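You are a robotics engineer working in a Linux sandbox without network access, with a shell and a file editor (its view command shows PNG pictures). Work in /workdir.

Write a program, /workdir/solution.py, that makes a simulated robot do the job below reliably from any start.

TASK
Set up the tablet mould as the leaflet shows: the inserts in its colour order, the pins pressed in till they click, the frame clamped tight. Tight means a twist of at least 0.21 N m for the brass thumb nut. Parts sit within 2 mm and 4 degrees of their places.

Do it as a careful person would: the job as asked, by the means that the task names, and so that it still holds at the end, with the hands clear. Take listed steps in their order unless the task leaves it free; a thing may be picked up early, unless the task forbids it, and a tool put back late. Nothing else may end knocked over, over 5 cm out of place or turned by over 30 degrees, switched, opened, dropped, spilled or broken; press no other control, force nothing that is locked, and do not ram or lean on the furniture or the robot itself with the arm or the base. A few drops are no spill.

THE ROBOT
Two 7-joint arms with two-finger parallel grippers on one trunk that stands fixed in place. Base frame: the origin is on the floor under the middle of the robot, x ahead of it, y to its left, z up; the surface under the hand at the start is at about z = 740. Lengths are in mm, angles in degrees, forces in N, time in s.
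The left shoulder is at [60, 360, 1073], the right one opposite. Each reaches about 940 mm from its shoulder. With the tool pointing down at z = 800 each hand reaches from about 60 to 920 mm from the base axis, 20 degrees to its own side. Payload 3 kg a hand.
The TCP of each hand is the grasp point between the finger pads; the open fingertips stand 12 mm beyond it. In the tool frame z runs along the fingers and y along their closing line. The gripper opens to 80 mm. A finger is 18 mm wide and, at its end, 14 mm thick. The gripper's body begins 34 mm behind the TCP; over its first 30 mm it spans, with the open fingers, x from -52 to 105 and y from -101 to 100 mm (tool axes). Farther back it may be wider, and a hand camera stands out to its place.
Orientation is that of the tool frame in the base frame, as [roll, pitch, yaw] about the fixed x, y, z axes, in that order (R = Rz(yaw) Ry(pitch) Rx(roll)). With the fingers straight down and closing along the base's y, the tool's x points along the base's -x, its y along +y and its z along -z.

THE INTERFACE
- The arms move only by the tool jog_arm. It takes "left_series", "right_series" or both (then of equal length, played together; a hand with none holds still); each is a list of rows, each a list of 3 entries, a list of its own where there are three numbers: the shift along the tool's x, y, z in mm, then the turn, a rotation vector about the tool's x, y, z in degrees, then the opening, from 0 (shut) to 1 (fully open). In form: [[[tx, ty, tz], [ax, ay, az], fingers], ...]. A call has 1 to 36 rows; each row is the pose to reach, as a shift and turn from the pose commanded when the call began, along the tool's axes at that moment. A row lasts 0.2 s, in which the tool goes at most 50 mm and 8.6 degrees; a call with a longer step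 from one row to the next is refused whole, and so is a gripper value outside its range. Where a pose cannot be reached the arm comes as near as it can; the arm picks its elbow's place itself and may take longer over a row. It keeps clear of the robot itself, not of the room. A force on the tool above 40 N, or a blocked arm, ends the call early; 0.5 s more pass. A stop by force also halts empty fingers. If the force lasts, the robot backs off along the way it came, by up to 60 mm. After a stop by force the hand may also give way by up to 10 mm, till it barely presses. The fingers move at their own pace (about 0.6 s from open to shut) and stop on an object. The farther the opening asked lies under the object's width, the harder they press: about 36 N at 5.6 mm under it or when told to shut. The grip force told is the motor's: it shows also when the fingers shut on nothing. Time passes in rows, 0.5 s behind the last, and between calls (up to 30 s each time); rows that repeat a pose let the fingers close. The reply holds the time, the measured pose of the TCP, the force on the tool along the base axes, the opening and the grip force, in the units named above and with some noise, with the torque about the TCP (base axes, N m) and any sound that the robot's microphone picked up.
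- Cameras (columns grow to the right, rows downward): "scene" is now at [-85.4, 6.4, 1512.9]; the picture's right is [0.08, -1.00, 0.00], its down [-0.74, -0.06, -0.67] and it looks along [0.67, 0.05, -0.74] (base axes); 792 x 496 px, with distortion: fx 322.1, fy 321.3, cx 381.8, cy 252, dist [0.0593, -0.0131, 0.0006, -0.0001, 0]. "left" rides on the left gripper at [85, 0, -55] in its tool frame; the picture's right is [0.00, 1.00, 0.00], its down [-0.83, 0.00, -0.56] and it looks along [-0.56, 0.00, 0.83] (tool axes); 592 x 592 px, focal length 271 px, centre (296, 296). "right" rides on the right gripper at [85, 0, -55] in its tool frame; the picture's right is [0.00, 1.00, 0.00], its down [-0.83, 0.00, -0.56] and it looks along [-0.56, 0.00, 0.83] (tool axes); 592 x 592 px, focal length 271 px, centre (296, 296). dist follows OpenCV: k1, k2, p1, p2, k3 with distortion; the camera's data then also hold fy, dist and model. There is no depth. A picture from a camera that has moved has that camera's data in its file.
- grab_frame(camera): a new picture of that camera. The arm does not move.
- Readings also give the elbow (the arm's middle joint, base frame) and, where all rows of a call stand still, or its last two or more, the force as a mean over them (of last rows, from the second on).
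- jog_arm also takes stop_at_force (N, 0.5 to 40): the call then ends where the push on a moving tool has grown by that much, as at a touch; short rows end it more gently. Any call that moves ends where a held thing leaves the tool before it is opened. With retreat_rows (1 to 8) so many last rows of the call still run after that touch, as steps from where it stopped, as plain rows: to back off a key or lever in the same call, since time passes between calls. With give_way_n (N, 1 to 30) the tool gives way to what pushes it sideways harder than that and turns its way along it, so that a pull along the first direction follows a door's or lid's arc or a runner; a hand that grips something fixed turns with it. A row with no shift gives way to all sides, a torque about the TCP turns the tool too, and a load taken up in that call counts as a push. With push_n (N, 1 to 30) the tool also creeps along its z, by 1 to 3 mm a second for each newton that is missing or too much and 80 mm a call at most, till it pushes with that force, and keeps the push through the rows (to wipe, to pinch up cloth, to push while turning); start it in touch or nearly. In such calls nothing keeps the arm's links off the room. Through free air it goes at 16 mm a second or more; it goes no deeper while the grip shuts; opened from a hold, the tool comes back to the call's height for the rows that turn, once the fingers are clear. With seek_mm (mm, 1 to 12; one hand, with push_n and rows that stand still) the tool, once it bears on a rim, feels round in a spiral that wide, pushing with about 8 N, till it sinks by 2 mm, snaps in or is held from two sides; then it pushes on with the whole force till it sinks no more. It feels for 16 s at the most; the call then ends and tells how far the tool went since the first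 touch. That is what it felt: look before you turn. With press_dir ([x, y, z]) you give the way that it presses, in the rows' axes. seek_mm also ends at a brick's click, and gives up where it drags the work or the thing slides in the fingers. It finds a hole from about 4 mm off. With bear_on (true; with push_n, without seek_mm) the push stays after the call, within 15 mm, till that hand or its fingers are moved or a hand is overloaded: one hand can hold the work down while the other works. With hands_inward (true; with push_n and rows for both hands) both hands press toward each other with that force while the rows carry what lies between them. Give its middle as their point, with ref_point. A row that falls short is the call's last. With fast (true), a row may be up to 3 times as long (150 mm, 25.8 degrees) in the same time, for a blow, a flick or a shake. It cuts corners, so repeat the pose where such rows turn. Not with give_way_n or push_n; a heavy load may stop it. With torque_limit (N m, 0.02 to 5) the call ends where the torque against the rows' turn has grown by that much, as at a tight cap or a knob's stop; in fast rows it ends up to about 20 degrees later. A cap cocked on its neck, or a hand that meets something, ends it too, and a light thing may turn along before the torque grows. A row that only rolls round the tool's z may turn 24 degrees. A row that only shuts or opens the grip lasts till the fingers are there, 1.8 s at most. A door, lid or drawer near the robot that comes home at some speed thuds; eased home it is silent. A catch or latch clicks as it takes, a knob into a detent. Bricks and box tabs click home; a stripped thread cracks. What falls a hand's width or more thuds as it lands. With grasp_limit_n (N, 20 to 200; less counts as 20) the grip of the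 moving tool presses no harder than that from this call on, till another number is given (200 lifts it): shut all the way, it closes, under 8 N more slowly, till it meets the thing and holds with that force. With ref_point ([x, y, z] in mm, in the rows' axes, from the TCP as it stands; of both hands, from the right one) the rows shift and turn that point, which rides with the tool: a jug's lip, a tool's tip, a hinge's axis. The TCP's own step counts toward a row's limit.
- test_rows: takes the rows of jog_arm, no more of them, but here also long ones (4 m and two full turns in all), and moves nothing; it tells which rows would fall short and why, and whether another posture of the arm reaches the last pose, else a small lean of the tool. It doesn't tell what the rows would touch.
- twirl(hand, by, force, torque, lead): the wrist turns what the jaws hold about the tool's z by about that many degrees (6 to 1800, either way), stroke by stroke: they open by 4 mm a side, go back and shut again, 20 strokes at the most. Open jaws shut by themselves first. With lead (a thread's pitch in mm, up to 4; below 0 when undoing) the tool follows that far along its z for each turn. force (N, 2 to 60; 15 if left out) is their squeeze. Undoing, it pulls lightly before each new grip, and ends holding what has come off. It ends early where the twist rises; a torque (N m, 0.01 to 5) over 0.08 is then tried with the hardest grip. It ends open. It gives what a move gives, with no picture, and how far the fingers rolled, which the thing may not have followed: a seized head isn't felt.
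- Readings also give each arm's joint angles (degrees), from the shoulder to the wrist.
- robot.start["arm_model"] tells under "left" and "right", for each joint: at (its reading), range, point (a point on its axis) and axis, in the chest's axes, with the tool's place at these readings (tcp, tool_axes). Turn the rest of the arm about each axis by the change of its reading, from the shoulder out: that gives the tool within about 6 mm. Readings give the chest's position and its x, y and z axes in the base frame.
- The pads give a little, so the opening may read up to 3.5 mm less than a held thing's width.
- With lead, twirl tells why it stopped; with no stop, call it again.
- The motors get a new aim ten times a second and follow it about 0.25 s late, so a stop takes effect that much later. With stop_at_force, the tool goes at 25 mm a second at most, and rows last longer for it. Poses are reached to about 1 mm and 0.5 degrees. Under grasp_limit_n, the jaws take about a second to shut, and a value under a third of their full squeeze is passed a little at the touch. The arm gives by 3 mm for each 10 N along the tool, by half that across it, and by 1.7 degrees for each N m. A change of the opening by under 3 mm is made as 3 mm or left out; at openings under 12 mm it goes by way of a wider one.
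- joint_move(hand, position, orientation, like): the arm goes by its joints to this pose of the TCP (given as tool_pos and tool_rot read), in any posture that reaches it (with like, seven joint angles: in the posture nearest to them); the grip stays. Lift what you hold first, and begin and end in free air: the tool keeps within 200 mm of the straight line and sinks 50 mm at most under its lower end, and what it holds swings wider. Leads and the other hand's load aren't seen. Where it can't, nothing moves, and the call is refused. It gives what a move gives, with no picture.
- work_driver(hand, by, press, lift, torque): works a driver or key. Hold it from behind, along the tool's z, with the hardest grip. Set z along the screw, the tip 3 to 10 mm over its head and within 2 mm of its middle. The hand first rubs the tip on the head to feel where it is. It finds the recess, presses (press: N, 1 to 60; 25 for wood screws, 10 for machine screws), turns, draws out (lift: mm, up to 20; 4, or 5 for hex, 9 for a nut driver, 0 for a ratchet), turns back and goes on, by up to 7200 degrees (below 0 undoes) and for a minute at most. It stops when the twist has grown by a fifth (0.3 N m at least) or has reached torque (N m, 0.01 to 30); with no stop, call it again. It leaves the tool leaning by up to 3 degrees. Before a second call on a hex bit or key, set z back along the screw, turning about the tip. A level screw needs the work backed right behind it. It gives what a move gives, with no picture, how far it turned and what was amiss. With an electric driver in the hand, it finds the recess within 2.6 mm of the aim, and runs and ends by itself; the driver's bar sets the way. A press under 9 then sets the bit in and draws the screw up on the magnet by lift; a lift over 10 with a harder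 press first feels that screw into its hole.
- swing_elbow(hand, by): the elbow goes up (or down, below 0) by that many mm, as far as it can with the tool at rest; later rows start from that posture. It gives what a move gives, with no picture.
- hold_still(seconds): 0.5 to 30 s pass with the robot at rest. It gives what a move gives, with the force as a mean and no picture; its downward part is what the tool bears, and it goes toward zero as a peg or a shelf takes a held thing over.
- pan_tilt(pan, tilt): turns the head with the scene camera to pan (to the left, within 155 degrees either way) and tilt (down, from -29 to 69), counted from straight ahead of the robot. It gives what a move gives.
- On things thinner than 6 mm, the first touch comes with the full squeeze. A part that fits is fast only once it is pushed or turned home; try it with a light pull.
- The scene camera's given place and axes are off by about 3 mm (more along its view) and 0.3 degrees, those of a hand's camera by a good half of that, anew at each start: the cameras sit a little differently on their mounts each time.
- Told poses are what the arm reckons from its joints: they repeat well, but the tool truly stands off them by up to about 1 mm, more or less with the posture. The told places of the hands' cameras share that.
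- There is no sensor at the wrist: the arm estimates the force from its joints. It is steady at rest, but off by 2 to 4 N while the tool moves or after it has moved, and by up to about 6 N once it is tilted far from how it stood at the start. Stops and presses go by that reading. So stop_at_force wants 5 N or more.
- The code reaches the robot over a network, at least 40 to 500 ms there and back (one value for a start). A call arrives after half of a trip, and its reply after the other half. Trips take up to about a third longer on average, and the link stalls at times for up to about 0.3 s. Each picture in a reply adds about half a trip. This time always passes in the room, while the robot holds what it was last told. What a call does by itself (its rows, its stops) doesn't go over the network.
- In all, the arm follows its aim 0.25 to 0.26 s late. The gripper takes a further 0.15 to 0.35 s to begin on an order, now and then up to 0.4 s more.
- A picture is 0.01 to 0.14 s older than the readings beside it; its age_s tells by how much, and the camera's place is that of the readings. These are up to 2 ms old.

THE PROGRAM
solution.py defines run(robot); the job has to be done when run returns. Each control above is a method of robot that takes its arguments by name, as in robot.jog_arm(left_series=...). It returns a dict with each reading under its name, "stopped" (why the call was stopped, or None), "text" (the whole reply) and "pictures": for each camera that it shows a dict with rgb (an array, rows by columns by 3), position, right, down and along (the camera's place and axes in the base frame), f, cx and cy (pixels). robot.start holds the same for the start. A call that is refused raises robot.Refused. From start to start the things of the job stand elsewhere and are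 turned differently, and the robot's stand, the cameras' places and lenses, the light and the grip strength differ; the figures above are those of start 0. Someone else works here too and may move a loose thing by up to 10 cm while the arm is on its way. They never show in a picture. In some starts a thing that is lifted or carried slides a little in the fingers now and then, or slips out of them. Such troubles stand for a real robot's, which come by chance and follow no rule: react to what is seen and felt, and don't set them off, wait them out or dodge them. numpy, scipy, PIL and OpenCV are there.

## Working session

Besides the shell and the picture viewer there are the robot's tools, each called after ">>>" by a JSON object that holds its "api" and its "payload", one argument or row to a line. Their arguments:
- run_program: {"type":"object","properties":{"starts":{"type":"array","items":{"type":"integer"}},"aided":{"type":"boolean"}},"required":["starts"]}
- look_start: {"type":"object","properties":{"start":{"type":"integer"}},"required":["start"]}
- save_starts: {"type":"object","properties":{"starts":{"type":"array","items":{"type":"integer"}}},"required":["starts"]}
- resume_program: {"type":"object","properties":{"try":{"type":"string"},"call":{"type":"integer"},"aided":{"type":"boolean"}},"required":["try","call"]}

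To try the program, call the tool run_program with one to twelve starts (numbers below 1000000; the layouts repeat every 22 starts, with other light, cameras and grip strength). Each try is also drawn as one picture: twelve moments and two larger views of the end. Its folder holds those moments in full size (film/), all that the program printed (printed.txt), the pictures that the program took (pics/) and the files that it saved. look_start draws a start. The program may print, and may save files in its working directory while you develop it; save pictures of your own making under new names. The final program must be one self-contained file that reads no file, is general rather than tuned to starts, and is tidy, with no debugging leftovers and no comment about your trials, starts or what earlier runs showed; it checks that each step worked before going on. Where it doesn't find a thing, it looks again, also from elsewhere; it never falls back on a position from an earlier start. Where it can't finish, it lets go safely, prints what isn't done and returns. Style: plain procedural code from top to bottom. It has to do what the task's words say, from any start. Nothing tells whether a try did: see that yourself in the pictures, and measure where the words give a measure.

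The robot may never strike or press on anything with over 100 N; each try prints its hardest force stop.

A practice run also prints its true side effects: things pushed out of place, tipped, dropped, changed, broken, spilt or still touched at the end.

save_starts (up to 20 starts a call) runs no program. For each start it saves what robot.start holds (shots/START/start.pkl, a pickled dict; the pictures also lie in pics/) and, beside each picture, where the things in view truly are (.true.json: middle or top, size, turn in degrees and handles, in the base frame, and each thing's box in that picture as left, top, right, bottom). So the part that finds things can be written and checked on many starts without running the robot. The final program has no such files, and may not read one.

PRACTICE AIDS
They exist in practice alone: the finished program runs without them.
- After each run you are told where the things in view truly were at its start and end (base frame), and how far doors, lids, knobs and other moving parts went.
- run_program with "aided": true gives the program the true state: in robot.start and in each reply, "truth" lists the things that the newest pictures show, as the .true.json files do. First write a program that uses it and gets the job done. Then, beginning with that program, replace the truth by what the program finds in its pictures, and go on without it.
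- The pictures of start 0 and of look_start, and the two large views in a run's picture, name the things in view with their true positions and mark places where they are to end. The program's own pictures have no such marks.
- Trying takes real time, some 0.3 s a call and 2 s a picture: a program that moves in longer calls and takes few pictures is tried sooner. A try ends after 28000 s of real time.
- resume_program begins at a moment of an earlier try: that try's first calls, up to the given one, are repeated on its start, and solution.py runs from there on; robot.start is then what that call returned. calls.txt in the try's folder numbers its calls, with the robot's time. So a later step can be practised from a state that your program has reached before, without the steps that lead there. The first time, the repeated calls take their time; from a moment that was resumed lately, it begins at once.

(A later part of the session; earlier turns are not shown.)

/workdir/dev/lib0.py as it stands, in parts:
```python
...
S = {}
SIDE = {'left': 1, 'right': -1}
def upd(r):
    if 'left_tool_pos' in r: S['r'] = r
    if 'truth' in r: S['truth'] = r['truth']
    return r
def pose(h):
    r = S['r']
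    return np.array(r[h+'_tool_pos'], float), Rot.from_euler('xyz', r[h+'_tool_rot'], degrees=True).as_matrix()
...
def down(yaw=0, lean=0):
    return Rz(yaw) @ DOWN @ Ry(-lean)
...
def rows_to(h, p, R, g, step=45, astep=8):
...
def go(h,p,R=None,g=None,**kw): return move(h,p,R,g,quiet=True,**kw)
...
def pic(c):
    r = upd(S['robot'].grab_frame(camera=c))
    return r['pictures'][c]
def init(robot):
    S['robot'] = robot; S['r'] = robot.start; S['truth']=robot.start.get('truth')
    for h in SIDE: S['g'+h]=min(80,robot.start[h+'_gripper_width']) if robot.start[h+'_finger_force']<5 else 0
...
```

>>> {"api": "resume_program", "payload": {
  "try": "011_start0",
  "call": 167,
  "aided": true
}}

```text
start 0: the program ran to its end; ended at 442 s after 29 calls; force stops 0; side effects: none; picture: runs/012_start0/film.png
truly, at the start (base frame, mm): aluminium mould carrier middle [674.0, 8.0, 767.0], turned -90.0 degrees; arched mould insert middle [687.0, 247.0, 749.0], turned 22.0 degrees; pointed mould insert middle [536.0, 347.0, 749.0], turned 179.0 degrees; oval mould insert middle [593.0, 233.0, 749.0], turned -86.0 degrees; oblong mould insert middle [740.0, 347.0, 749.0], turned -116.0 degrees; clamp frame middle [565.0, -5.0, 745.0], turned -90.0 degrees; core pin middle [488.0, 34.0, 746.0], turned 17.0 degrees; core pin middle [836.0, -213.0, 746.0], turned 60.0 degrees; core pin middle [685.0, -368.0, 746.0], turned -90.0 degrees; core pin middle [509.0, -49.0, 751.0], turned -161.0 degrees; brass thumb nut middle [755.0, -269.0, 748.0], turned 48.0 degrees; brass thumb nut middle [780.0, -98.0, 748.0], turned 117.0 degrees; pin block middle [570.0, -285.0, 750.0], turned -90.0 degrees; wax macaron middle [580.0, -445.0, 750.0],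 turned -90.0 degrees; tablet mould leaflet middle [929.0, 45.0, 873.0], turned -84.0 degrees; wax heart middle [681.0, -450.0, 749.0], turned -78.0 degrees
truly, at the end (base frame, mm): aluminium mould carrier middle [673.0, 7.0, 767.0], turned -90.0 degrees; arched mould insert middle [674.0, 109.0, 763.0], turned -90.0 degrees; pointed mould insert middle [673.0, 41.0, 763.0], turned -90.0 degrees; oval mould insert middle [673.0, -27.0, 763.0], turned -90.0 degrees; oblong mould insert middle [673.0, -95.0, 763.0], turned -90.0 degrees; clamp frame middle [673.0, 7.0, 777.0], turned -90.0 degrees; core pin middle [691.0, -27.0, 772.0], turned 78.0 degrees; core pin middle [691.0, 41.0, 772.0], turned -8.0 degrees; core pin middle [691.0, 109.0, 772.0], turned 7.0 degrees; core pin middle [691.0, -95.0, 772.0], turned -11.0 degrees; brass thumb nut middle [673.0, -144.0, 796.0], turned -117.0 degrees; brass thumb nut middle [673.0, 158.0, 797.0], turned 145.0 degrees; tablet mould leaflet middle [929.0, 45.0, 873.0], turned -84.0 degrees; pointed scent tablet middle [700.0, 676.0, 777.0], turned -90.0 degrees; arched scent tablet middle [753.0, 676.0, 777.0], turned -90.0 degrees
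truly, parts that move: pink gift box inner wall turns from 90 (shut) to 0 (open) degrees: 0 at the start, 0 to 0 on the way, 0 at the end; pink gift box wall top turns from 90 (shut) to 0 (open) degrees: -0 at the start, -0 to -0 on the way, -0 at the end; pink gift box right front ear turns from 90 (shut) to 0 (open) degrees: -0 at the start, -0 to -0 on the way, -0 at the end; pink gift box left front ear turns from 90 (shut) to 0 (open) degrees: -0 at the start, -0 to -0 on the way, -0 at the end
grip l [674.2   7.1 785.4] F [1.2, 0.1, 2.1] T [-0.09, 0.27, 0.06] w 27.7 0.0  t 289.6 
press l [694.  -95.  810.3] F [-3.3, 3.6, 23.6] T [0.18, 0.27, 0.05] w 0.0 28.2  t 298.3 {'heard': 'snap'}
    pin pins [772.0, 772.0, 772.0] frame [([674.0, 7.0, 777.0], 0)] nuts [([755.0, -269.0, 748.0], 48.0), ([780.0, -98.0, 748.0], 117.0)] car [([674.0, 7.0, 767.0], -90.0)]
grip r [ 755.2 -269.1  757.1] F [-0.7, -1.3, 1.4] T [0.15, 0.01, -0.07] w 27.2 35.7  t 309.5 
press r [ 673.  -144.2  805.9] F [-3.2, -1.7, 0.1] T [0.09, 0.11, -0.06] w 27.2 36.2 stopped in row 5 (right hand): it sank and bears again, or is held from two sides; the commanded pose is now t t 318.2 {'the right tool went since the first touch': [-1.3, -0.2, -0.2]}
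twirl {'lead': 1.25, 'torque': 0.07} 243s r [ 672.8 -144.1  803.7] F [-0.5, -0.6, 1.2] T [0.03, 0.02, -0.17] w 42.4 0.1  t 396.5 {'fingers rolled': 532.0, 'strokes': 10}
     pins [772.0, 772.0, 772.0] frame [([674.0, 6.0, 777.0], 0)] nuts [([673.0, -144.0, 796.0], -117.0), ([780.0, -98.0, 748.0], 117.0)] car [([673.0, 7.0, 767.0], -90.0)]
grip r [780.4 -98.3 755.7] F [-1.1, -0.8, 1.3] T [0.04, 0.02, -0.06] w 27.4 36.6  t 404.8 
press r [673.9 158.4 806.2] F [-1.2, -5.7, 1.8] T [0.23, 0.11, -0.17] w 26.2 36.4  t 424.2 {'right hand out of reach, approached as far as the arm can': "row 2, 3, 4, 5 (row 2: the arm would meet the robot's body; short by 0.0 mm and 0.0 degrees)"}
twirl {'lead': 1.25, 'torque': 0.07} 50s r [673.5 158.5 806.3] F [1.2, -2.2, 0.1] T [0.23, 0.18, -0.03] w 41.4 0.0 the arm was blocked (forearm on the other arm); the commanded pose is now the measured one t 442.3 {'fingers rolled': 16.0, 'strokes': 2}
     pins [772.0, 772.0, 772.0] frame [([673.0, 7.0, 777.0], 0)] nuts [([673.0, -144.0, 796.0], -117.0), ([673.0, 158.0, 797.0], 145.0)] car [([673.0, 7.0, 767.0], -90.0)]
```

```bash
cd /workdir; R=$(ls -d runs/* | tail -1); tail -1 $R/calls.txt
```

```text
196 442.4 s grab_frame
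```

```bash
cd /workdir/dev; df -h /workdir | tail -1; cat > s1.py <<'EOF'
META=[]
def snap(c,tag):
    p=pic(c); m={k:v for k,v in p.items() if k!='rgb'}
    m.update(cam=c,tag=tag,truth=S['truth'])
    if c!='scene': m.update(tool=pose(c),opening=S['r'][c+'_gripper_width'])
    META.append(m)
def both(pl,Rl,pr,Rr):
    a=rows_to('left',pl,Rl,1.0); b=rows_to('right',pr,Rr,1.0); n=max(len(a),len(b))+1
    a+= [a[-1]]*(n-len(a)); b+=[b[-1]]*(n-len(b))
    upd(S['robot'].jog_arm(left_series=a,right_series=b))
def clip(h,p,r=770):
    s=np.array([60,360*SIDE[h],p[2]]); d=np.array(p,float)-s; n=np.linalg.norm(d)
    return s+d*min(1,r/n)
def run(robot):
    init(robot); t0=time.time()
    both([520,370,1010],down(0,8),[520,-250,1010],down(0,8))
    snap('left','over'); snap('right','over'); snap('scene','over')
    T=list(S['truth'])
    def all_(n): return [np.array(t['centre']) for t in T if n in t['name']]
    car=all_('carrier')[0]; fr=all_('clamp')[0]
    both([500,60,1000],down(0,8),[400,-450,1000],down(0,0))
    snap('left','mid')
    go('left',clip('left',[car[0]-110,car[1]-60,930]),down(0,30)); snap('left','leaflet')
    go('left',clip('left',[car[0]-10,car[1],900]),down(0,0)); snap('left','carrier')
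    go('left',clip('left',[car[0]-10,car[1]+100,835]),down(-90,0)); snap('left','carrier')
    for c in all_('mould insert')[:2]:
        go('left',clip('left',[c[0]+10,c[1],850]),down(0,0)); snap('left','insert')
    both([400,450,950],down(),clip('right',[car[0]-30,car[1]-100,860]),down(20,0)); snap('right','carrier')
    for c in sorted(all_('core pin'),key=lambda c:-c[1]):
        x=min(c[0]+15,car[0]+50) if c[1]>-230 else c[0]+15
        go('right',clip('right',[x,c[1],850]),down(0,0)); snap('right','pin')
        go('right',clip('right',[x-20,c[1]-20,835]),down(55,0)); snap('right','pin')
    c=all_('nut')[0]
    go('right',clip('right',[min(c[0],car[0]+50),c[1],840]),down(0,0)); snap('right','nut')
    pickle.dump(META,open('meta.pkl','wb'))
    print('real',time.time()-t0, time.strftime('%X'))
EOF
cat lib0.py s1.py > ../solution.py
```

```text
/dev/vda        252G  1.6G   80G   2% /
```

>>> {"api": "run_program", "payload": {
  "starts": [0,2,7,8,12,15,16,21],
  "aided": true
}}

```text
start 0: the program ran to its end; ended at 41 s after 38 calls; force stops 0; side effects: none; picture: runs/013_start0/film.png
truly, at the start (base frame, mm): aluminium mould carrier middle [674.0, 8.0, 767.0], turned -90.0 degrees; arched mould insert middle [687.0, 247.0, 749.0], turned 22.0 degrees; pointed mould insert middle [536.0, 347.0, 749.0], turned 179.0 degrees; oval mould insert middle [593.0, 233.0, 749.0], turned -86.0 degrees; oblong mould insert middle [740.0, 347.0, 749.0], turned -116.0 degrees; clamp frame middle [565.0, -5.0, 745.0], turned -90.0 degrees; core pin middle [488.0, 34.0, 746.0], turned 17.0 degrees; core pin middle [836.0, -213.0, 746.0], turned 60.0 degrees; core pin middle [685.0, -368.0, 746.0], turned -90.0 degrees; core pin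 middle [509.0, -49.0, 751.0], turned -161.0 degrees; brass thumb nut middle [755.0, -269.0, 748.0], turned 48.0 degrees; brass thumb nut middle [780.0, -98.0, 748.0], turned 117.0 degrees; pin block middle [570.0, -285.0, 750.0], turned -90.0 degrees; wax macaron middle [580.0, -445.0, 750.0], turned -90.0 degrees; tablet mould leaflet middle [929.0, 45.0, 873.0], turned -84.0 degrees; wax heart middle [681.0, -450.0, 749.0], turned -78.0 degrees
truly, at the end (base frame, mm): aluminium mould carrier middle [674.0, 8.0, 767.0], turned -90.0 degrees; arched mould insert middle [687.0, 247.0, 749.0], turned 22.0 degrees; pointed mould insert middle [536.0, 347.0, 749.0], turned 179.0 degrees; oval mould insert middle [593.0, 233.0, 749.0], turned -86.0 degrees; oblong mould insert middle [740.0, 347.0, 749.0], turned -116.0 degrees; clamp frame middle [565.0, -5.0, 745.0], turned -90.0 degrees; core pin middle [488.0, 34.0, 746.0], turned 17.0 degrees; core pin middle [836.0, -213.0, 746.0], turned 60.0 degrees; core pin middle [685.0, -368.0, 746.0], turned -90.0 degrees; core pin middle [509.0, -49.0, 751.0], turned -161.0 degrees; brass thumb nut middle [755.0, -269.0, 748.0], turned 48.0 degrees; brass thumb nut middle [780.0, -98.0, 748.0], turned 117.0 degrees; pin block middle [570.0, -285.0, 750.0], turned -90.0 degrees; wax heart middle [681.0, -450.0, 749.0], turned -78.0 degrees; wax macaron middle [580.0, -445.0, 750.0], turned -90.0 degrees; pink gift box inner wall middle [650.0, -524.0, 741.0], turned to 0.0 degrees (shut 90.0, open 0.0)
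truly, parts that move: pink gift box inner wall turns from 90 (shut) to 0 (open) degrees: 0 at the start, 0 to 0 on the way, 0 at the end; pink gift box right front ear turns from 90 (shut) to 0 (open) degrees: -0 at the start, -0 to -0 on the way, -0 at the end; pink gift box right side turns from 90 (shut) to 0 (open) degrees: 0 at the start, 0 to 0 on the way, 0 at the end
real 55.6100857257843 18:24:16

start 2: the program ran to its end; ended at 41 s after 37 calls; force stops 0; side effects: none; picture: runs/013_start2/film.png
truly, at the start (base frame, mm): aluminium mould carrier middle [789.0, 35.0, 767.0], turned -92.0 degrees; arched mould insert middle [794.0, 300.0, 749.0], turned 140.0 degrees; pointed mould insert middle [638.0, 389.0, 749.0], turned 159.0 degrees; oval mould insert middle [644.0, 270.0, 749.0], turned 38.0 degrees; oblong mould insert middle [818.0, 405.0, 749.0], turned 112.0 degrees; clamp frame middle [665.0, 45.0, 745.0], turned -90.0 degrees; core pin middle [685.0, -332.0, 746.0], turned 73.0 degrees; core pin middle [930.0, -269.0, 746.0], turned 96.0 degrees; core pin middle [635.0, -61.0, 754.0], turned 44.0 degrees; core pin middle [599.0, -172.0, 746.0], turned 152.0 degrees; brass thumb nut middle [611.0, -360.0, 748.0], turned -36.0 degrees; brass thumb nut middle [614.0, -236.0, 748.0], turned 163.0 degrees; wax macaron middle [680.0, -395.0, 750.0], turned -90.0 degrees; pin block middle [670.0, -235.0, 750.0], turned -90.0 degrees; pink gift box right front ear middle [654.0, -518.0, 741.0], turned to -0.0 degrees (shut 90.0, open 0.0); wax heart middle [781.0, -400.0, 749.0], turned -78.0 degrees
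truly, at the end (base frame, mm): aluminium mould carrier middle [789.0, 35.0, 767.0], turned -92.0 degrees; arched mould insert middle [794.0, 300.0, 749.0], turned 140.0 degrees; pointed mould insert middle [638.0, 389.0, 749.0], turned 159.0 degrees; oval mould insert middle [644.0, 270.0, 749.0], turned 38.0 degrees; oblong mould insert middle [818.0, 405.0, 749.0], turned 112.0 degrees; clamp frame middle [665.0, 45.0, 745.0], turned -90.0 degrees; core pin middle [685.0, -332.0, 746.0], turned 73.0 degrees; core pin middle [930.0, -269.0, 746.0], turned 96.0 degrees; core pin middle [635.0, -61.0, 754.0], turned 44.0 degrees; core pin middle [599.0, -172.0, 746.0], turned 152.0 degrees; brass thumb nut middle [611.0, -360.0, 748.0], turned -36.0 degrees; brass thumb nut middle [614.0, -236.0, 748.0], turned 163.0 degrees; wax macaron middle [680.0, -395.0, 750.0], turned -90.0 degrees; pin block middle [670.0, -235.0, 750.0], turned -90.0 degrees; pink gift box right front ear middle [654.0, -518.0, 741.0], turned to -0.0 degrees (shut 90.0, open 0.0); wax heart middle [781.0, -400.0, 749.0], turned -78.0 degrees
truly, parts that move: pink gift box right front ear turns from 90 (shut) to 0 (open) degrees: -0 at the start, -0 to -0 on the way, -0 at the end; pink gift box right side turns from 90 (shut) to 0 (open) degrees: 0 at the start, 0 to 0 on the way, 0 at the end; pink gift box inner wall turns from 90 (shut) to 0 (open) degrees: 0 at the start, 0 to 0 on the way, 0 at the end; pink gift box wall top turns from 90 (shut) to 0 (open) degrees: -0 at the start, -0 to -0 on the way, -0 at the end
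real 49.71327233314514 18:24:52

start 7: the program ran to its end; ended at 42 s after 36 calls; force stops 0; side effects: none; picture: runs/013_start7/film.png
truly, at the start (base frame, mm): aluminium mould carrier middle [805.0, 145.0, 767.0], turned 100.0 degrees; arched mould insert middle [761.0, 455.0, 749.0], turned -98.0 degrees; pointed mould insert middle [660.0, 447.0, 749.0], turned -138.0 degrees; oval mould insert middle [670.0, 355.0, 749.0], turned 87.0 degrees; oblong mould insert middle [915.0, 390.0, 749.0], turned 73.0 degrees; clamp frame middle [665.0, 95.0, 745.0], turned -90.0 degrees; core pin middle [593.0, -53.0, 746.0], turned -168.0 degrees; core pin middle [674.0, 69.0, 751.0], turned -14.0 degrees; core pin middle [752.0, -223.0, 746.0], turned -12.0 degrees; core pin middle [643.0, 48.0, 752.0], turned -74.0 degrees; brass thumb nut middle [921.0, -197.0, 748.0], turned 29.0 degrees; brass thumb nut middle [830.0, -70.0, 748.0], turned 93.0 degrees; pin block middle [670.0, -185.0, 750.0], turned -90.0 degrees; wax macaron middle [680.0, -345.0, 750.0], turned -90.0 degrees; wax heart middle [781.0, -350.0, 749.0], turned -78.0 degrees; pink gift box inner wall middle [750.0, -424.0, 741.0], turned to 0.0 degrees (shut 90.0, open 0.0)
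truly, at the end (base frame, mm): aluminium mould carrier middle [805.0, 145.0, 767.0], turned 100.0 degrees; arched mould insert middle [761.0, 455.0, 749.0], turned -98.0 degrees; pointed mould insert middle [660.0, 447.0, 749.0], turned -138.0 degrees; oval mould insert middle [670.0, 355.0, 749.0], turned 87.0 degrees; oblong mould insert middle [915.0, 390.0, 749.0], turned 73.0 degrees; clamp frame middle [665.0, 95.0, 745.0], turned -90.0 degrees; core pin middle [593.0, -53.0, 746.0], turned -168.0 degrees; core pin middle [674.0, 69.0, 751.0], turned -14.0 degrees; core pin middle [752.0, -223.0, 746.0], turned -12.0 degrees; core pin middle [643.0, 48.0, 752.0], turned -74.0 degrees; brass thumb nut middle [921.0, -197.0, 748.0], turned 29.0 degrees; brass thumb nut middle [830.0, -70.0, 748.0], turned 93.0 degrees; pin block middle [670.0, -185.0, 750.0], turned -90.0 degrees; wax heart middle [781.0, -350.0, 749.0], turned -78.0 degrees; wax macaron middle [680.0, -345.0, 750.0], turned -90.0 degrees; pink gift box inner wall middle [750.0, -424.0, 741.0], turned to 0.0 degrees (shut 90.0, open 0.0)
truly, parts that move: pink gift box inner wall turns from 90 (shut) to 0 (open) degrees: 0 at the start, 0 to 0 on the way, 0 at the end; pink gift box right front ear turns from 90 (shut) to 0 (open) degrees: -0 at the start, -0 to -0 on the way, -0 at the end; pink gift box right side turns from 90 (shut) to 0 (open) degrees: 0 at the start, 0 to 0 on the way, 0 at the end
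real 55.2079701423645 18:24:08

start 8: the program ran to its end; ended at 40 s after 37 calls; force stops 0; side effects: none; picture: runs/013_start8/film.png
truly, at the start (base frame, mm): aluminium mould carrier middle [712.0, 156.0, 767.0], turned -90.0 degrees; arched mould insert middle [703.0, 401.0, 749.0], turned 150.0 degrees; pointed mould insert middle [559.0, 504.0, 749.0], turned -149.0 degrees; oval mould insert middle [591.0, 388.0, 749.0], turned 138.0 degrees; oblong mould insert middle [740.0, 494.0, 749.0], turned -82.0 degrees; clamp frame middle [553.0, 129.0, 745.0], turned -87.0 degrees; core pin middle [516.0, -86.0, 746.0], turned -148.0 degrees; core pin middle [552.0, -242.0, 746.0], turned 14.0 degrees; core pin middle [579.0, -227.0, 746.0], turned -136.0 degrees; core pin middle [658.0, -113.0, 746.0], turned -165.0 degrees; brass thumb nut middle [847.0, -41.0, 748.0], turned 43.0 degrees; brass thumb nut middle [676.0, -184.0, 748.0], turned 99.0 degrees; pin block middle [570.0, -135.0, 750.0], turned -90.0 degrees; wax macaron middle [580.0, -295.0, 750.0], turned -90.0 degrees; wax heart middle [681.0, -300.0, 749.0], turned -78.0 degrees; pink gift box inner wall middle [650.0, -374.0, 741.0], turned to 0.0 degrees (shut 90.0, open 0.0)
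truly, at the end (base frame, mm): aluminium mould carrier middle [712.0, 156.0, 767.0], turned -90.0 degrees; arched mould insert middle [703.0, 401.0, 749.0], turned 150.0 degrees; pointed mould insert middle [559.0, 504.0, 749.0], turned -149.0 degrees; oval mould insert middle [591.0, 388.0, 749.0], turned 138.0 degrees; oblong mould insert middle [740.0, 494.0, 749.0], turned -82.0 degrees; clamp frame middle [553.0, 129.0, 745.0], turned -87.0 degrees; core pin middle [516.0, -86.0, 746.0], turned -148.0 degrees; core pin middle [552.0, -242.0, 746.0], turned 14.0 degrees; core pin middle [579.0, -227.0, 746.0], turned -136.0 degrees; core pin middle [658.0, -113.0, 746.0], turned -165.0 degrees; brass thumb nut middle [847.0, -41.0, 748.0], turned 43.0 degrees; brass thumb nut middle [676.0, -184.0, 748.0], turned 99.0 degrees; pin block middle [570.0, -135.0, 750.0], turned -90.0 degrees; wax heart middle [681.0, -300.0, 749.0], turned -78.0 degrees; tablet mould leaflet middle [911.0, 237.0, 873.0], turned -94.0 degrees; wax macaron middle [580.0, -295.0, 750.0], turned -90.0 degrees
truly, parts that move: pink gift box inner wall turns from 90 (shut) to 0 (open) degrees: 0 at the start, 0 to 0 on the way, 0 at the end; pink gift box right front ear turns from 90 (shut) to 0 (open) degrees: -0 at the start, -0 to -0 on the way, -0 at the end; pink gift box right side turns from 90 (shut) to 0 (open) degrees: 0 at the start, 0 to 0 on the way, 0 at the end; pink gift box right back ear turns from 90 (shut) to 0 (open) degrees: 0 at the start, 0 to 0 on the way, 0 at the end
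real 49.256792068481445 18:24:55

start 12: the program ran to its end; ended at 50 s after 36 calls; force stops 0; side effects: none; picture: runs/013_start12/film.png
truly, at the start (base frame, mm): aluminium mould carrier middle [625.0, 139.0, 767.0], turned -90.0 degrees; arched mould insert middle [713.0, 409.0, 749.0], turned 3.0 degrees; pointed mould insert middle [615.0, 387.0, 749.0], turned 53.0 degrees; oval mould insert middle [498.0, 435.0, 749.0], turned -162.0 degrees; oblong mould insert middle [795.0, 472.0, 749.0], turned -90.0 degrees; clamp frame middle [499.0, 164.0, 745.0], turned -89.0 degrees; core pin middle [737.0, -203.0, 746.0], turned -98.0 degrees; core pin middle [729.0, 209.0, 746.0], turned -168.0 degrees; core pin middle [612.0, -114.0, 746.0], turned -85.0 degrees; core pin middle [492.0, -228.0, 746.0], turned 21.0 degrees; brass thumb nut middle [732.0, -55.0, 748.0], turned -86.0 degrees; brass thumb nut middle [455.0, -168.0, 748.0], turned -116.0 degrees; pin block middle [520.0, -135.0, 750.0], turned -90.0 degrees; wax macaron middle [530.0, -295.0, 750.0], turned -90.0 degrees; wax heart middle [631.0, -300.0, 749.0], turned -78.0 degrees; tablet mould leaflet middle [867.0, 209.0, 873.0], turned -90.0 degrees
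truly, at the end (base frame, mm): aluminium mould carrier middle [625.0, 139.0, 767.0], turned -90.0 degrees; arched mould insert middle [713.0, 409.0, 749.0], turned 3.0 degrees; pointed mould insert middle [615.0, 387.0, 749.0], turned 53.0 degrees; oval mould insert middle [498.0, 435.0, 749.0], turned -162.0 degrees; oblong mould insert middle [795.0, 472.0, 749.0], turned -90.0 degrees; clamp frame middle [499.0, 164.0, 745.0], turned -89.0 degrees; core pin middle [737.0, -203.0, 746.0], turned -98.0 degrees; core pin middle [729.0, 209.0, 746.0], turned -168.0 degrees; core pin middle [612.0, -114.0, 746.0], turned -85.0 degrees; core pin middle [492.0, -228.0, 746.0], turned 21.0 degrees; brass thumb nut middle [732.0, -55.0, 748.0], turned -86.0 degrees; brass thumb nut middle [455.0, -168.0, 748.0], turned -116.0 degrees; pin block middle [520.0, -135.0, 750.0], turned -90.0 degrees; wax heart middle [631.0, -300.0, 749.0], turned -78.0 degrees; wax macaron middle [530.0, -295.0, 750.0], turned -90.0 degrees; tablet mould leaflet middle [867.0, 209.0, 873.0], turned -90.0 degrees
truly, parts that move: pink gift box inner wall turns from 90 (shut) to 0 (open) degrees: 0 at the start, 0 to 0 on the way, 0 at the end; pink gift box right front ear turns from 90 (shut) to 0 (open) degrees: -0 at the start, -0 to -0 on the way, -0 at the end; pink gift box right side turns from 90 (shut) to 0 (open) degrees: 0 at the start, 0 to 0 on the way, 0 at the end; pink gift box right back ear turns from 90 (shut) to 0 (open) degrees: 0 at the start, 0 to 0 on the way, 0 at the end
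real 61.61674356460571 18:24:22

start 15: the program ran to its end; ended at 41 s after 36 calls; force stops 0; side effects: none; picture: runs/013_start15/film.png
truly, at the start (base frame, mm): aluminium mould carrier middle [788.0, 33.0, 767.0], turned 93.0 degrees; arched mould insert middle [803.0, 292.0, 749.0], turned 76.0 degrees; pointed mould insert middle [630.0, 498.0, 749.0], turned 167.0 degrees; oval mould insert middle [666.0, 325.0, 749.0], turned -48.0 degrees; oblong mould insert middle [799.0, 407.0, 749.0], turned -61.0 degrees; clamp frame middle [639.0, 78.0, 745.0], turned -91.0 degrees; core pin middle [720.0, -177.0, 746.0], turned -114.0 degrees; core pin middle [684.0, -39.0, 754.0], turned 17.0 degrees; core pin middle [698.0, 120.0, 746.0], turned 21.0 degrees; core pin middle [552.0, -70.0, 746.0], turned 128.0 degrees; brass thumb nut middle [690.0, -230.0, 748.0], turned -1.0 degrees; brass thumb nut middle [852.0, -178.0, 748.0], turned 27.0 degrees; pin block middle [620.0, -185.0, 750.0], turned -90.0 degrees; wax macaron middle [630.0, -345.0, 750.0], turned -90.0 degrees; wax heart middle [731.0, -350.0, 749.0], turned -78.0 degrees; pink gift box right front ear middle [604.0, -468.0, 741.0], turned to -0.0 degrees (shut 90.0, open 0.0)
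truly, at the end (base frame, mm): aluminium mould carrier middle [788.0, 33.0, 767.0], turned 93.0 degrees; arched mould insert middle [803.0, 292.0, 749.0], turned 76.0 degrees; pointed mould insert middle [630.0, 498.0, 749.0], turned 167.0 degrees; oval mould insert middle [666.0, 325.0, 749.0], turned -48.0 degrees; oblong mould insert middle [799.0, 407.0, 749.0], turned -61.0 degrees; clamp frame middle [639.0, 78.0, 745.0], turned -91.0 degrees; core pin middle [720.0, -177.0, 746.0], turned -114.0 degrees; core pin middle [684.0, -39.0, 754.0], turned 17.0 degrees; core pin middle [698.0, 120.0, 746.0], turned 21.0 degrees; core pin middle [552.0, -70.0, 746.0], turned 128.0 degrees; brass thumb nut middle [690.0, -230.0, 748.0], turned -1.0 degrees; brass thumb nut middle [852.0, -178.0, 748.0], turned 27.0 degrees; pin block middle [620.0, -185.0, 750.0], turned -90.0 degrees; wax heart middle [731.0, -350.0, 749.0], turned -78.0 degrees; wax macaron middle [630.0, -345.0, 750.0], turned -90.0 degrees; pink gift box inner wall middle [700.0, -424.0, 741.0], turned to 0.0 degrees (shut 90.0, open 0.0)
truly, parts that move: pink gift box right front ear turns from 90 (shut) to 0 (open) degrees: -0 at the start, -0 to -0 on the way, -0 at the end; pink gift box right side turns from 90 (shut) to 0 (open) degrees: 0 at the start, 0 to 0 on the way, 0 at the end; pink gift box inner wall turns from 90 (shut) to 0 (open) degrees: 0 at the start, 0 to 0 on the way, 0 at the end
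real 47.654898166656494 18:25:02

start 16: the program ran to its end; ended at 39 s after 36 calls; force stops 0; side effects: none; picture: runs/013_start16/film.png
truly, at the start (base frame, mm): aluminium mould carrier middle [640.0, 45.0, 767.0], turned -90.0 degrees; arched mould insert middle [775.0, 358.0, 749.0], turned -61.0 degrees; pointed mould insert middle [576.0, 360.0, 749.0], turned -97.0 degrees; oval mould insert middle [504.0, 274.0, 749.0], turned -62.0 degrees; oblong mould insert middle [604.0, 506.0, 749.0], turned -71.0 degrees; clamp frame middle [515.0, 49.0, 745.0], turned -88.0 degrees; core pin middle [592.0, -260.0, 746.0], turned -24.0 degrees; core pin middle [533.0, 94.0, 751.0], turned 77.0 degrees; core pin middle [466.0, 38.0, 753.0], turned -138.0 degrees; core pin middle [460.0, -155.0, 746.0], turned -105.0 degrees; brass thumb nut middle [738.0, 95.0, 748.0], turned 46.0 degrees; brass thumb nut middle [471.0, -362.0, 748.0], turned -26.0 degrees; pin block middle [520.0, -235.0, 750.0], turned -90.0 degrees; wax macaron middle [530.0, -395.0, 750.0], turned -90.0 degrees; wax heart middle [631.0, -400.0, 749.0], turned -78.0 degrees; pink gift box inner wall middle [600.0, -474.0, 741.0], turned to 0.0 degrees (shut 90.0, open 0.0)
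truly, at the end (base frame, mm): aluminium mould carrier middle [640.0, 45.0, 767.0], turned -90.0 degrees; arched mould insert middle [775.0, 358.0, 749.0], turned -61.0 degrees; pointed mould insert middle [576.0, 360.0, 749.0], turned -97.0 degrees; oval mould insert middle [504.0, 274.0, 749.0], turned -62.0 degrees; oblong mould insert middle [604.0, 506.0, 749.0], turned -71.0 degrees; clamp frame middle [515.0, 49.0, 745.0], turned -88.0 degrees; core pin middle [533.0, 94.0, 751.0], turned 77.0 degrees; core pin middle [466.0, 38.0, 753.0], turned -138.0 degrees; core pin middle [460.0, -155.0, 746.0], turned -105.0 degrees; brass thumb nut middle [738.0, 95.0, 748.0], turned 46.0 degrees; brass thumb nut middle [471.0, -362.0, 748.0], turned -26.0 degrees; tablet mould leaflet middle [896.0, 10.0, 873.0], turned -90.0 degrees; pin block middle [520.0, -235.0, 750.0], turned -90.0 degrees
truly, parts that move: pink gift box inner wall turns from 90 (shut) to 0 (open) degrees: 0 at the start, 0 to 0 on the way, 0 at the end; pink gift box right front ear turns from 90 (shut) to 0 (open) degrees: -0 at the start, -0 to -0 on the way, -0 at the end; pink gift box right side turns from 90 (shut) to 0 (open) degrees: 0 at the start, 0 to 0 on the way, 0 at the end
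real 47.00737452507019 18:25:02

start 21: the program ran to its end; ended at 42 s after 37 calls; force stops 0; side effects: none; picture: runs/013_start21/film.png
truly, at the start (base frame, mm): aluminium mould carrier middle [735.0, 146.0, 767.0], turned -90.0 degrees; arched mould insert middle [735.0, 408.0, 749.0], turned -46.0 degrees; pointed mould insert middle [607.0, 504.0, 749.0], turned -83.0 degrees; oval mould insert middle [628.0, 358.0, 749.0], turned 89.0 degrees; oblong mould insert middle [886.0, 393.0, 749.0], turned 26.0 degrees; clamp frame middle [615.0, 145.0, 745.0], turned -90.0 degrees; core pin middle [607.0, 174.0, 746.0], turned 99.0 degrees; core pin middle [596.0, 119.0, 752.0], turned 23.0 degrees; core pin middle [704.0, -93.0, 746.0], turned 166.0 degrees; core pin middle [617.0, -9.0, 755.0], turned 173.0 degrees; brass thumb nut middle [767.0, -83.0, 748.0], turned 23.0 degrees; brass thumb nut middle [768.0, -194.0, 748.0], turned 106.0 degrees; pin block middle [620.0, -135.0, 750.0], turned -90.0 degrees; wax macaron middle [630.0, -295.0, 750.0], turned -90.0 degrees; wax heart middle [731.0, -300.0, 749.0], turned -78.0 degrees; pink gift box inner wall middle [700.0, -374.0, 741.0], turned to 0.0 degrees (shut 90.0, open 0.0)
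truly, at the end (base frame, mm): aluminium mould carrier middle [735.0, 146.0, 767.0], turned -90.0 degrees; arched mould insert middle [735.0, 408.0, 749.0], turned -46.0 degrees; pointed mould insert middle [607.0, 504.0, 749.0], turned -83.0 degrees; oval mould insert middle [628.0, 358.0, 749.0], turned 89.0 degrees; oblong mould insert middle [886.0, 393.0, 749.0], turned 26.0 degrees; clamp frame middle [615.0, 145.0, 745.0], turned -90.0 degrees; core pin middle [607.0, 174.0, 746.0], turned 99.0 degrees; core pin middle [596.0, 119.0, 752.0], turned 23.0 degrees; core pin middle [704.0, -93.0, 746.0], turned 166.0 degrees; core pin middle [617.0, -9.0, 755.0], turned 173.0 degrees; brass thumb nut middle [767.0, -83.0, 748.0], turned 23.0 degrees; brass thumb nut middle [768.0, -194.0, 748.0], turned 106.0 degrees; pin block middle [620.0, -135.0, 750.0], turned -90.0 degrees; tablet mould leaflet middle [924.0, 94.0, 873.0], turned -96.0 degrees; wax heart middle [731.0, -300.0, 749.0], turned -78.0 degrees; wax macaron middle [630.0, -295.0, 750.0], turned -90.0 degrees
truly, parts that move: pink gift box inner wall turns from 90 (shut) to 0 (open) degrees: 0 at the start, 0 to 0 on the way, 0 at the end; pink gift box right front ear turns from 90 (shut) to 0 (open) degrees: -0 at the start, -0 to -0 on the way, -0 at the end; pink gift box right side turns from 90 (shut) to 0 (open) degrees: 0 at the start, 0 to 0 on the way, 0 at the end; pink gift box right back ear turns from 90 (shut) to 0 (open) degrees: 0 at the start, 0 to 0 on the way, 0 at the end
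real 54.949321269989014 18:24:14
```

```bash
cd /workdir; for R in $(ls -d runs/* | tail -8); do echo $R $(tail -1 $R/printed.txt) $(ls $R | tr '\n' ' '); done
```

```text
runs/013_start0 real 55.6100857257843 18:24:16 calls.txt film film.png meta.pkl pics printed.txt solution.py
runs/013_start12 real 61.61674356460571 18:24:22 calls.txt film film.png meta.pkl pics printed.txt solution.py
runs/013_start15 real 47.654898166656494 18:25:02 calls.txt film film.png meta.pkl pics printed.txt solution.py
runs/013_start16 real 47.00737452507019 18:25:02 calls.txt film film.png meta.pkl pics printed.txt solution.py
runs/013_start2 real 49.71327233314514 18:24:52 calls.txt film film.png meta.pkl pics printed.txt solution.py
runs/013_start21 real 54.949321269989014 18:24:14 calls.txt film film.png meta.pkl pics printed.txt solution.py
runs/013_start7 real 55.2079701423645 18:24:08 calls.txt film film.png meta.pkl pics printed.txt solution.py
runs/013_start8 real 49.256792068481445 18:24:55 calls.txt film film.png meta.pkl pics printed.txt solution.py
```

```bash
cd /workdir; ls; ls dev runs; cat dev/lib0.py; cat dev/geo.py
```

```text
a.png
all.txt
b.png
dev
m0.png
m1.png
pics
runs
shots
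solution.py
start0
dev:
e1.py
e2.py
e3.py
e4.py
e5.py
e6.py
e7.py
geo.py
lib0.py
mont.py
s1.py

runs:
003_start7
004_start0
005_start0
006_start0
007_start0
008_start0
009_start0
010_start0
011_start0
012_start0
013_start0
013_start12
013_start15
013_start16
013_start2
013_start21
013_start7
013_start8
import numpy as np, cv2, time, pickle
from scipy.spatial.transform import Rotation as Rot
np.set_printoptions(precision=1, suppress=True, linewidth=160)
S = {}
SIDE = {'left': 1, 'right': -1}
def upd(r):
    if 'left_tool_pos' in r: S['r'] = r
    if 'truth' in r: S['truth'] = r['truth']
    return r
def pose(h):
    r = S['r']
    return np.array(r[h+'_tool_pos'], float), Rot.from_euler('xyz', r[h+'_tool_rot'], degrees=True).as_matrix()
def Rz(a): return Rot.from_euler('z', a, degrees=True).as_matrix()
def Ry(a): return Rot.from_euler('y', a, degrees=True).as_matrix()
def Rx(a): return Rot.from_euler('x', a, degrees=True).as_matrix()
DOWN = np.diag([-1., 1, -1]); Z=np.array([0,0,1.])
def down(yaw=0, lean=0):
    return Rz(yaw) @ DOWN @ Ry(-lean)
def split(R):
    ax = np.cross(-Z, R[:,2]); n=np.linalg.norm(ax)
    sw = ax/max(n,1e-9)*np.arctan2(n,-R[2,2])
    T = Rot.from_rotvec(-sw).as_matrix()@R@DOWN
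    return sw, np.degrees(np.arctan2(T[1,0],T[0,0]))
def az(h,p): return np.degrees(np.arctan2(p[1]-360*SIDE[h],p[0]-60))
def near(a,b): return a+360*np.round((b-a)/360)
def rows_to(h, p, R, g, step=45, astep=8):
    p0, R0 = pose(h); p=np.array(p,float)
    s0,y0=split(R0); s1,y1=split(R)
    y0=near(y0,az(h,p0)+SIDE[h]*S['r'][h+'_joint angles'][6])
    y1=near(y1,az(h,p)-45*SIDE[h])
    n = int(max(1, np.ceil(np.linalg.norm(p-p0)/step), np.ceil(np.hypot(np.degrees(np.linalg.norm(s1-s0)),y1-y0)/astep)))
    rows=[]
    for k in range(1,n+1):
        t=k/n
        Rk=Rot.from_rotvec(s0+(s1-s0)*t).as_matrix()@down(y0+(y1-y0)*t)
        rows.append([(R0.T@(p-p0)*t).tolist(), Rot.from_matrix(R0.T@Rk).as_rotvec(degrees=True).tolist(), g])
    return rows
BASE={'text','time_s','chest position','chest axes','head pan, tilt'}|{h+k for h in SIDE for k in ('_tool_pos','_tool_rot','_contact_force','_ft_torque','_gripper_width','_finger_force','_joint angles','_elbow')}
def extra(r):
    return {k:v for k,v in r.items() if k not in BASE and k not in('truth','pictures') and 'joints allow' not in k and not k.startswith('stop') and 'mean force' not in k}
def rep(h,r,tag):
    print(tag, h[0], pose(h)[0], 'F', r[h+'_contact_force'], 'T', r[h+'_ft_torque'], 'w', r[h+'_gripper_width'], r[h+'_finger_force'], (r['stopped'] or '')[:110].replace('the force on the tool',''), 't', r['time_s'], extra(r) or '')
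def move(h, p, R=None, g=None, step=45, hold=1, quiet=False, **kw):
    if R is None: R = pose(h)[1]
    if g is None: g = S.get('g'+h, 80)
    S['g'+h] = g
    rows = rows_to(h, p, R, g/80, step)
    rows = rows + [rows[-1]]*hold
    r = upd(S['robot'].jog_arm(**{h+'_series': rows[:36]}, **kw))
    if len(rows) > 36 and not r['stopped']: return move(h, p, R, g, step, hold, quiet, **kw)
    p1, R1 = pose(h)
    e=np.linalg.norm(Rot.from_matrix(R1.T@R).as_rotvec(degrees=True))
    if not r['stopped'] and np.linalg.norm(p1-p)>1.5 and e<1 and not kw and not S.get('again'):
        S['again']=1; r=move(h,p,R,g,step,hold,quiet); S['again']=0; return r
    if not quiet or e>1 or np.linalg.norm(p1-p)>2 or r['stopped']: rep(h,r,f'move err {p1-p} {e:.1f}')
    return r
def go(h,p,R=None,g=None,**kw): return move(h,p,R,g,quiet=True,**kw)
def grip(h,g,**kw):
    S['g'+h]=g
    r=upd(S['robot'].jog_arm(**{h+'_series':[[[0,0,0],[0,0,0],g/80]]},**kw)); rep(h,r,'grip'); return r
def pic(c):
    r = upd(S['robot'].grab_frame(camera=c))
    return r['pictures'][c]
def init(robot):
    S['robot'] = robot; S['r'] = robot.start; S['truth']=robot.start.get('truth')
    for h in SIDE: S['g'+h]=min(80,robot.start[h+'_gripper_width']) if robot.start[h+'_finger_force']<5 else 0
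def things(name):
    return [t for t in S['truth'] if name in t['name'] and 'yaw' in t]
def show(name):
    for t in things(name): print('   ',t['name'],t['centre'],t['yaw'],t['tilt'])
def u(a): return np.array([np.cos(np.radians(a)),np.sin(np.radians(a)),0])

def press(h,n,rows=5,**kw):
    r=upd(S['robot'].jog_arm(**{h+'_series':[[[0,0,0],[0,0,0],S['g'+h]/80]]*rows},push_n=n,**kw)); rep(h,r,'press'); return r
import numpy as np, cv2, json
from PIL import Image
np.set_printoptions(precision=2, suppress=True, linewidth=160)
def load(f):
    f=f.replace('.png','')
    c=json.load(open(f+'.json'))
    for k in ('position','right','down','along'): c[k]=np.array(c[k],float)
    c['rgb']=np.array(Image.open(f+'.png').convert('RGB'))
    return c
def project(c,P):
    d=np.asarray(P,float)-c['position']
    z=np.maximum(d@c['along'],1e-3)
    x=d@c['right']/z;y=d@c['down']/z
    if 'dist' in c:
        k1,k2,p1,p2,k3=c['dist'];r=np.minimum(x*x+y*y,4)
        s=1+k1*r+k2*r*r+k3*r**3
        x,y=x*s+2*p1*x*y+p2*(r+2*x*x),y*s+p1*(r+2*y*y)+2*p2*x*y
    return np.stack([c['cx']+c['f']*x,c['cy']+c.get('fy',c['f'])*y],-1)
def ray(c,uv):
    uv=np.asarray(uv,float)
    x=(uv[...,0]-c['cx'])/c['f'];y=(uv[...,1]-c['cy'])/c.get('fy',c['f'])
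    return x[...,None]*c['right']+y[...,None]*c['down']+c['along']
def back(c,uv,z):
    d=ray(c,uv);return c['position']+d*((z-c['position'][2])/d[...,2])[...,None]
def ortho(c,cen,z,hx,hy,s=4,grid=10,off=0.5):
    # up = +x, left = +y
    xs=cen[0]+hx-np.arange(int(2*hx*s)+1)/s;ys=cen[1]+hy-np.arange(int(2*hy*s)+1)/s
    X,Y=np.meshgrid(xs,ys,indexing='ij')
    uv=(project(c,np.stack([X,Y,np.full_like(X,z)],-1))-off).astype(np.float32)
    im=cv2.remap(c['rgb'],uv[...,0],uv[...,1],cv2.INTER_CUBIC)
    if grid:
        for v in range(-int(hx//grid)*grid,int(hx)+1,grid):
            r=int((hx-v)*s);cv2.line(im,(0,r),(12,r),(255,255,0));cv2.putText(im,str(v),(14,r+4),0,.35,(255,255,0))
        for v in range(-int(hy//grid)*grid,int(hy)+1,grid):
            r=int((hy-v)*s);cv2.line(im,(r,0),(r,12),(255,255,0));cv2.putText(im,str(v),(r-10,24),0,.35,(255,255,0))
        for a in range(-int(hx//grid)*grid,int(hx)+1,grid):
            for b in range(-int(hy//grid)*grid,int(hy)+1,grid):
                im[int((hx-a)*s),int((hy-b)*s)]=(255,0,255)
    return im
def tri(cs,uvs):
    A=np.zeros((3,3));b=np.zeros(3)
    for c,uv in zip(cs,uvs):
        d=ray(c,np.array(uv,float));d/=np.linalg.norm(d);M=np.eye(3)-np.outer(d,d);A+=M;b+=M@c['position']
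    return np.linalg.solve(A,b)
```

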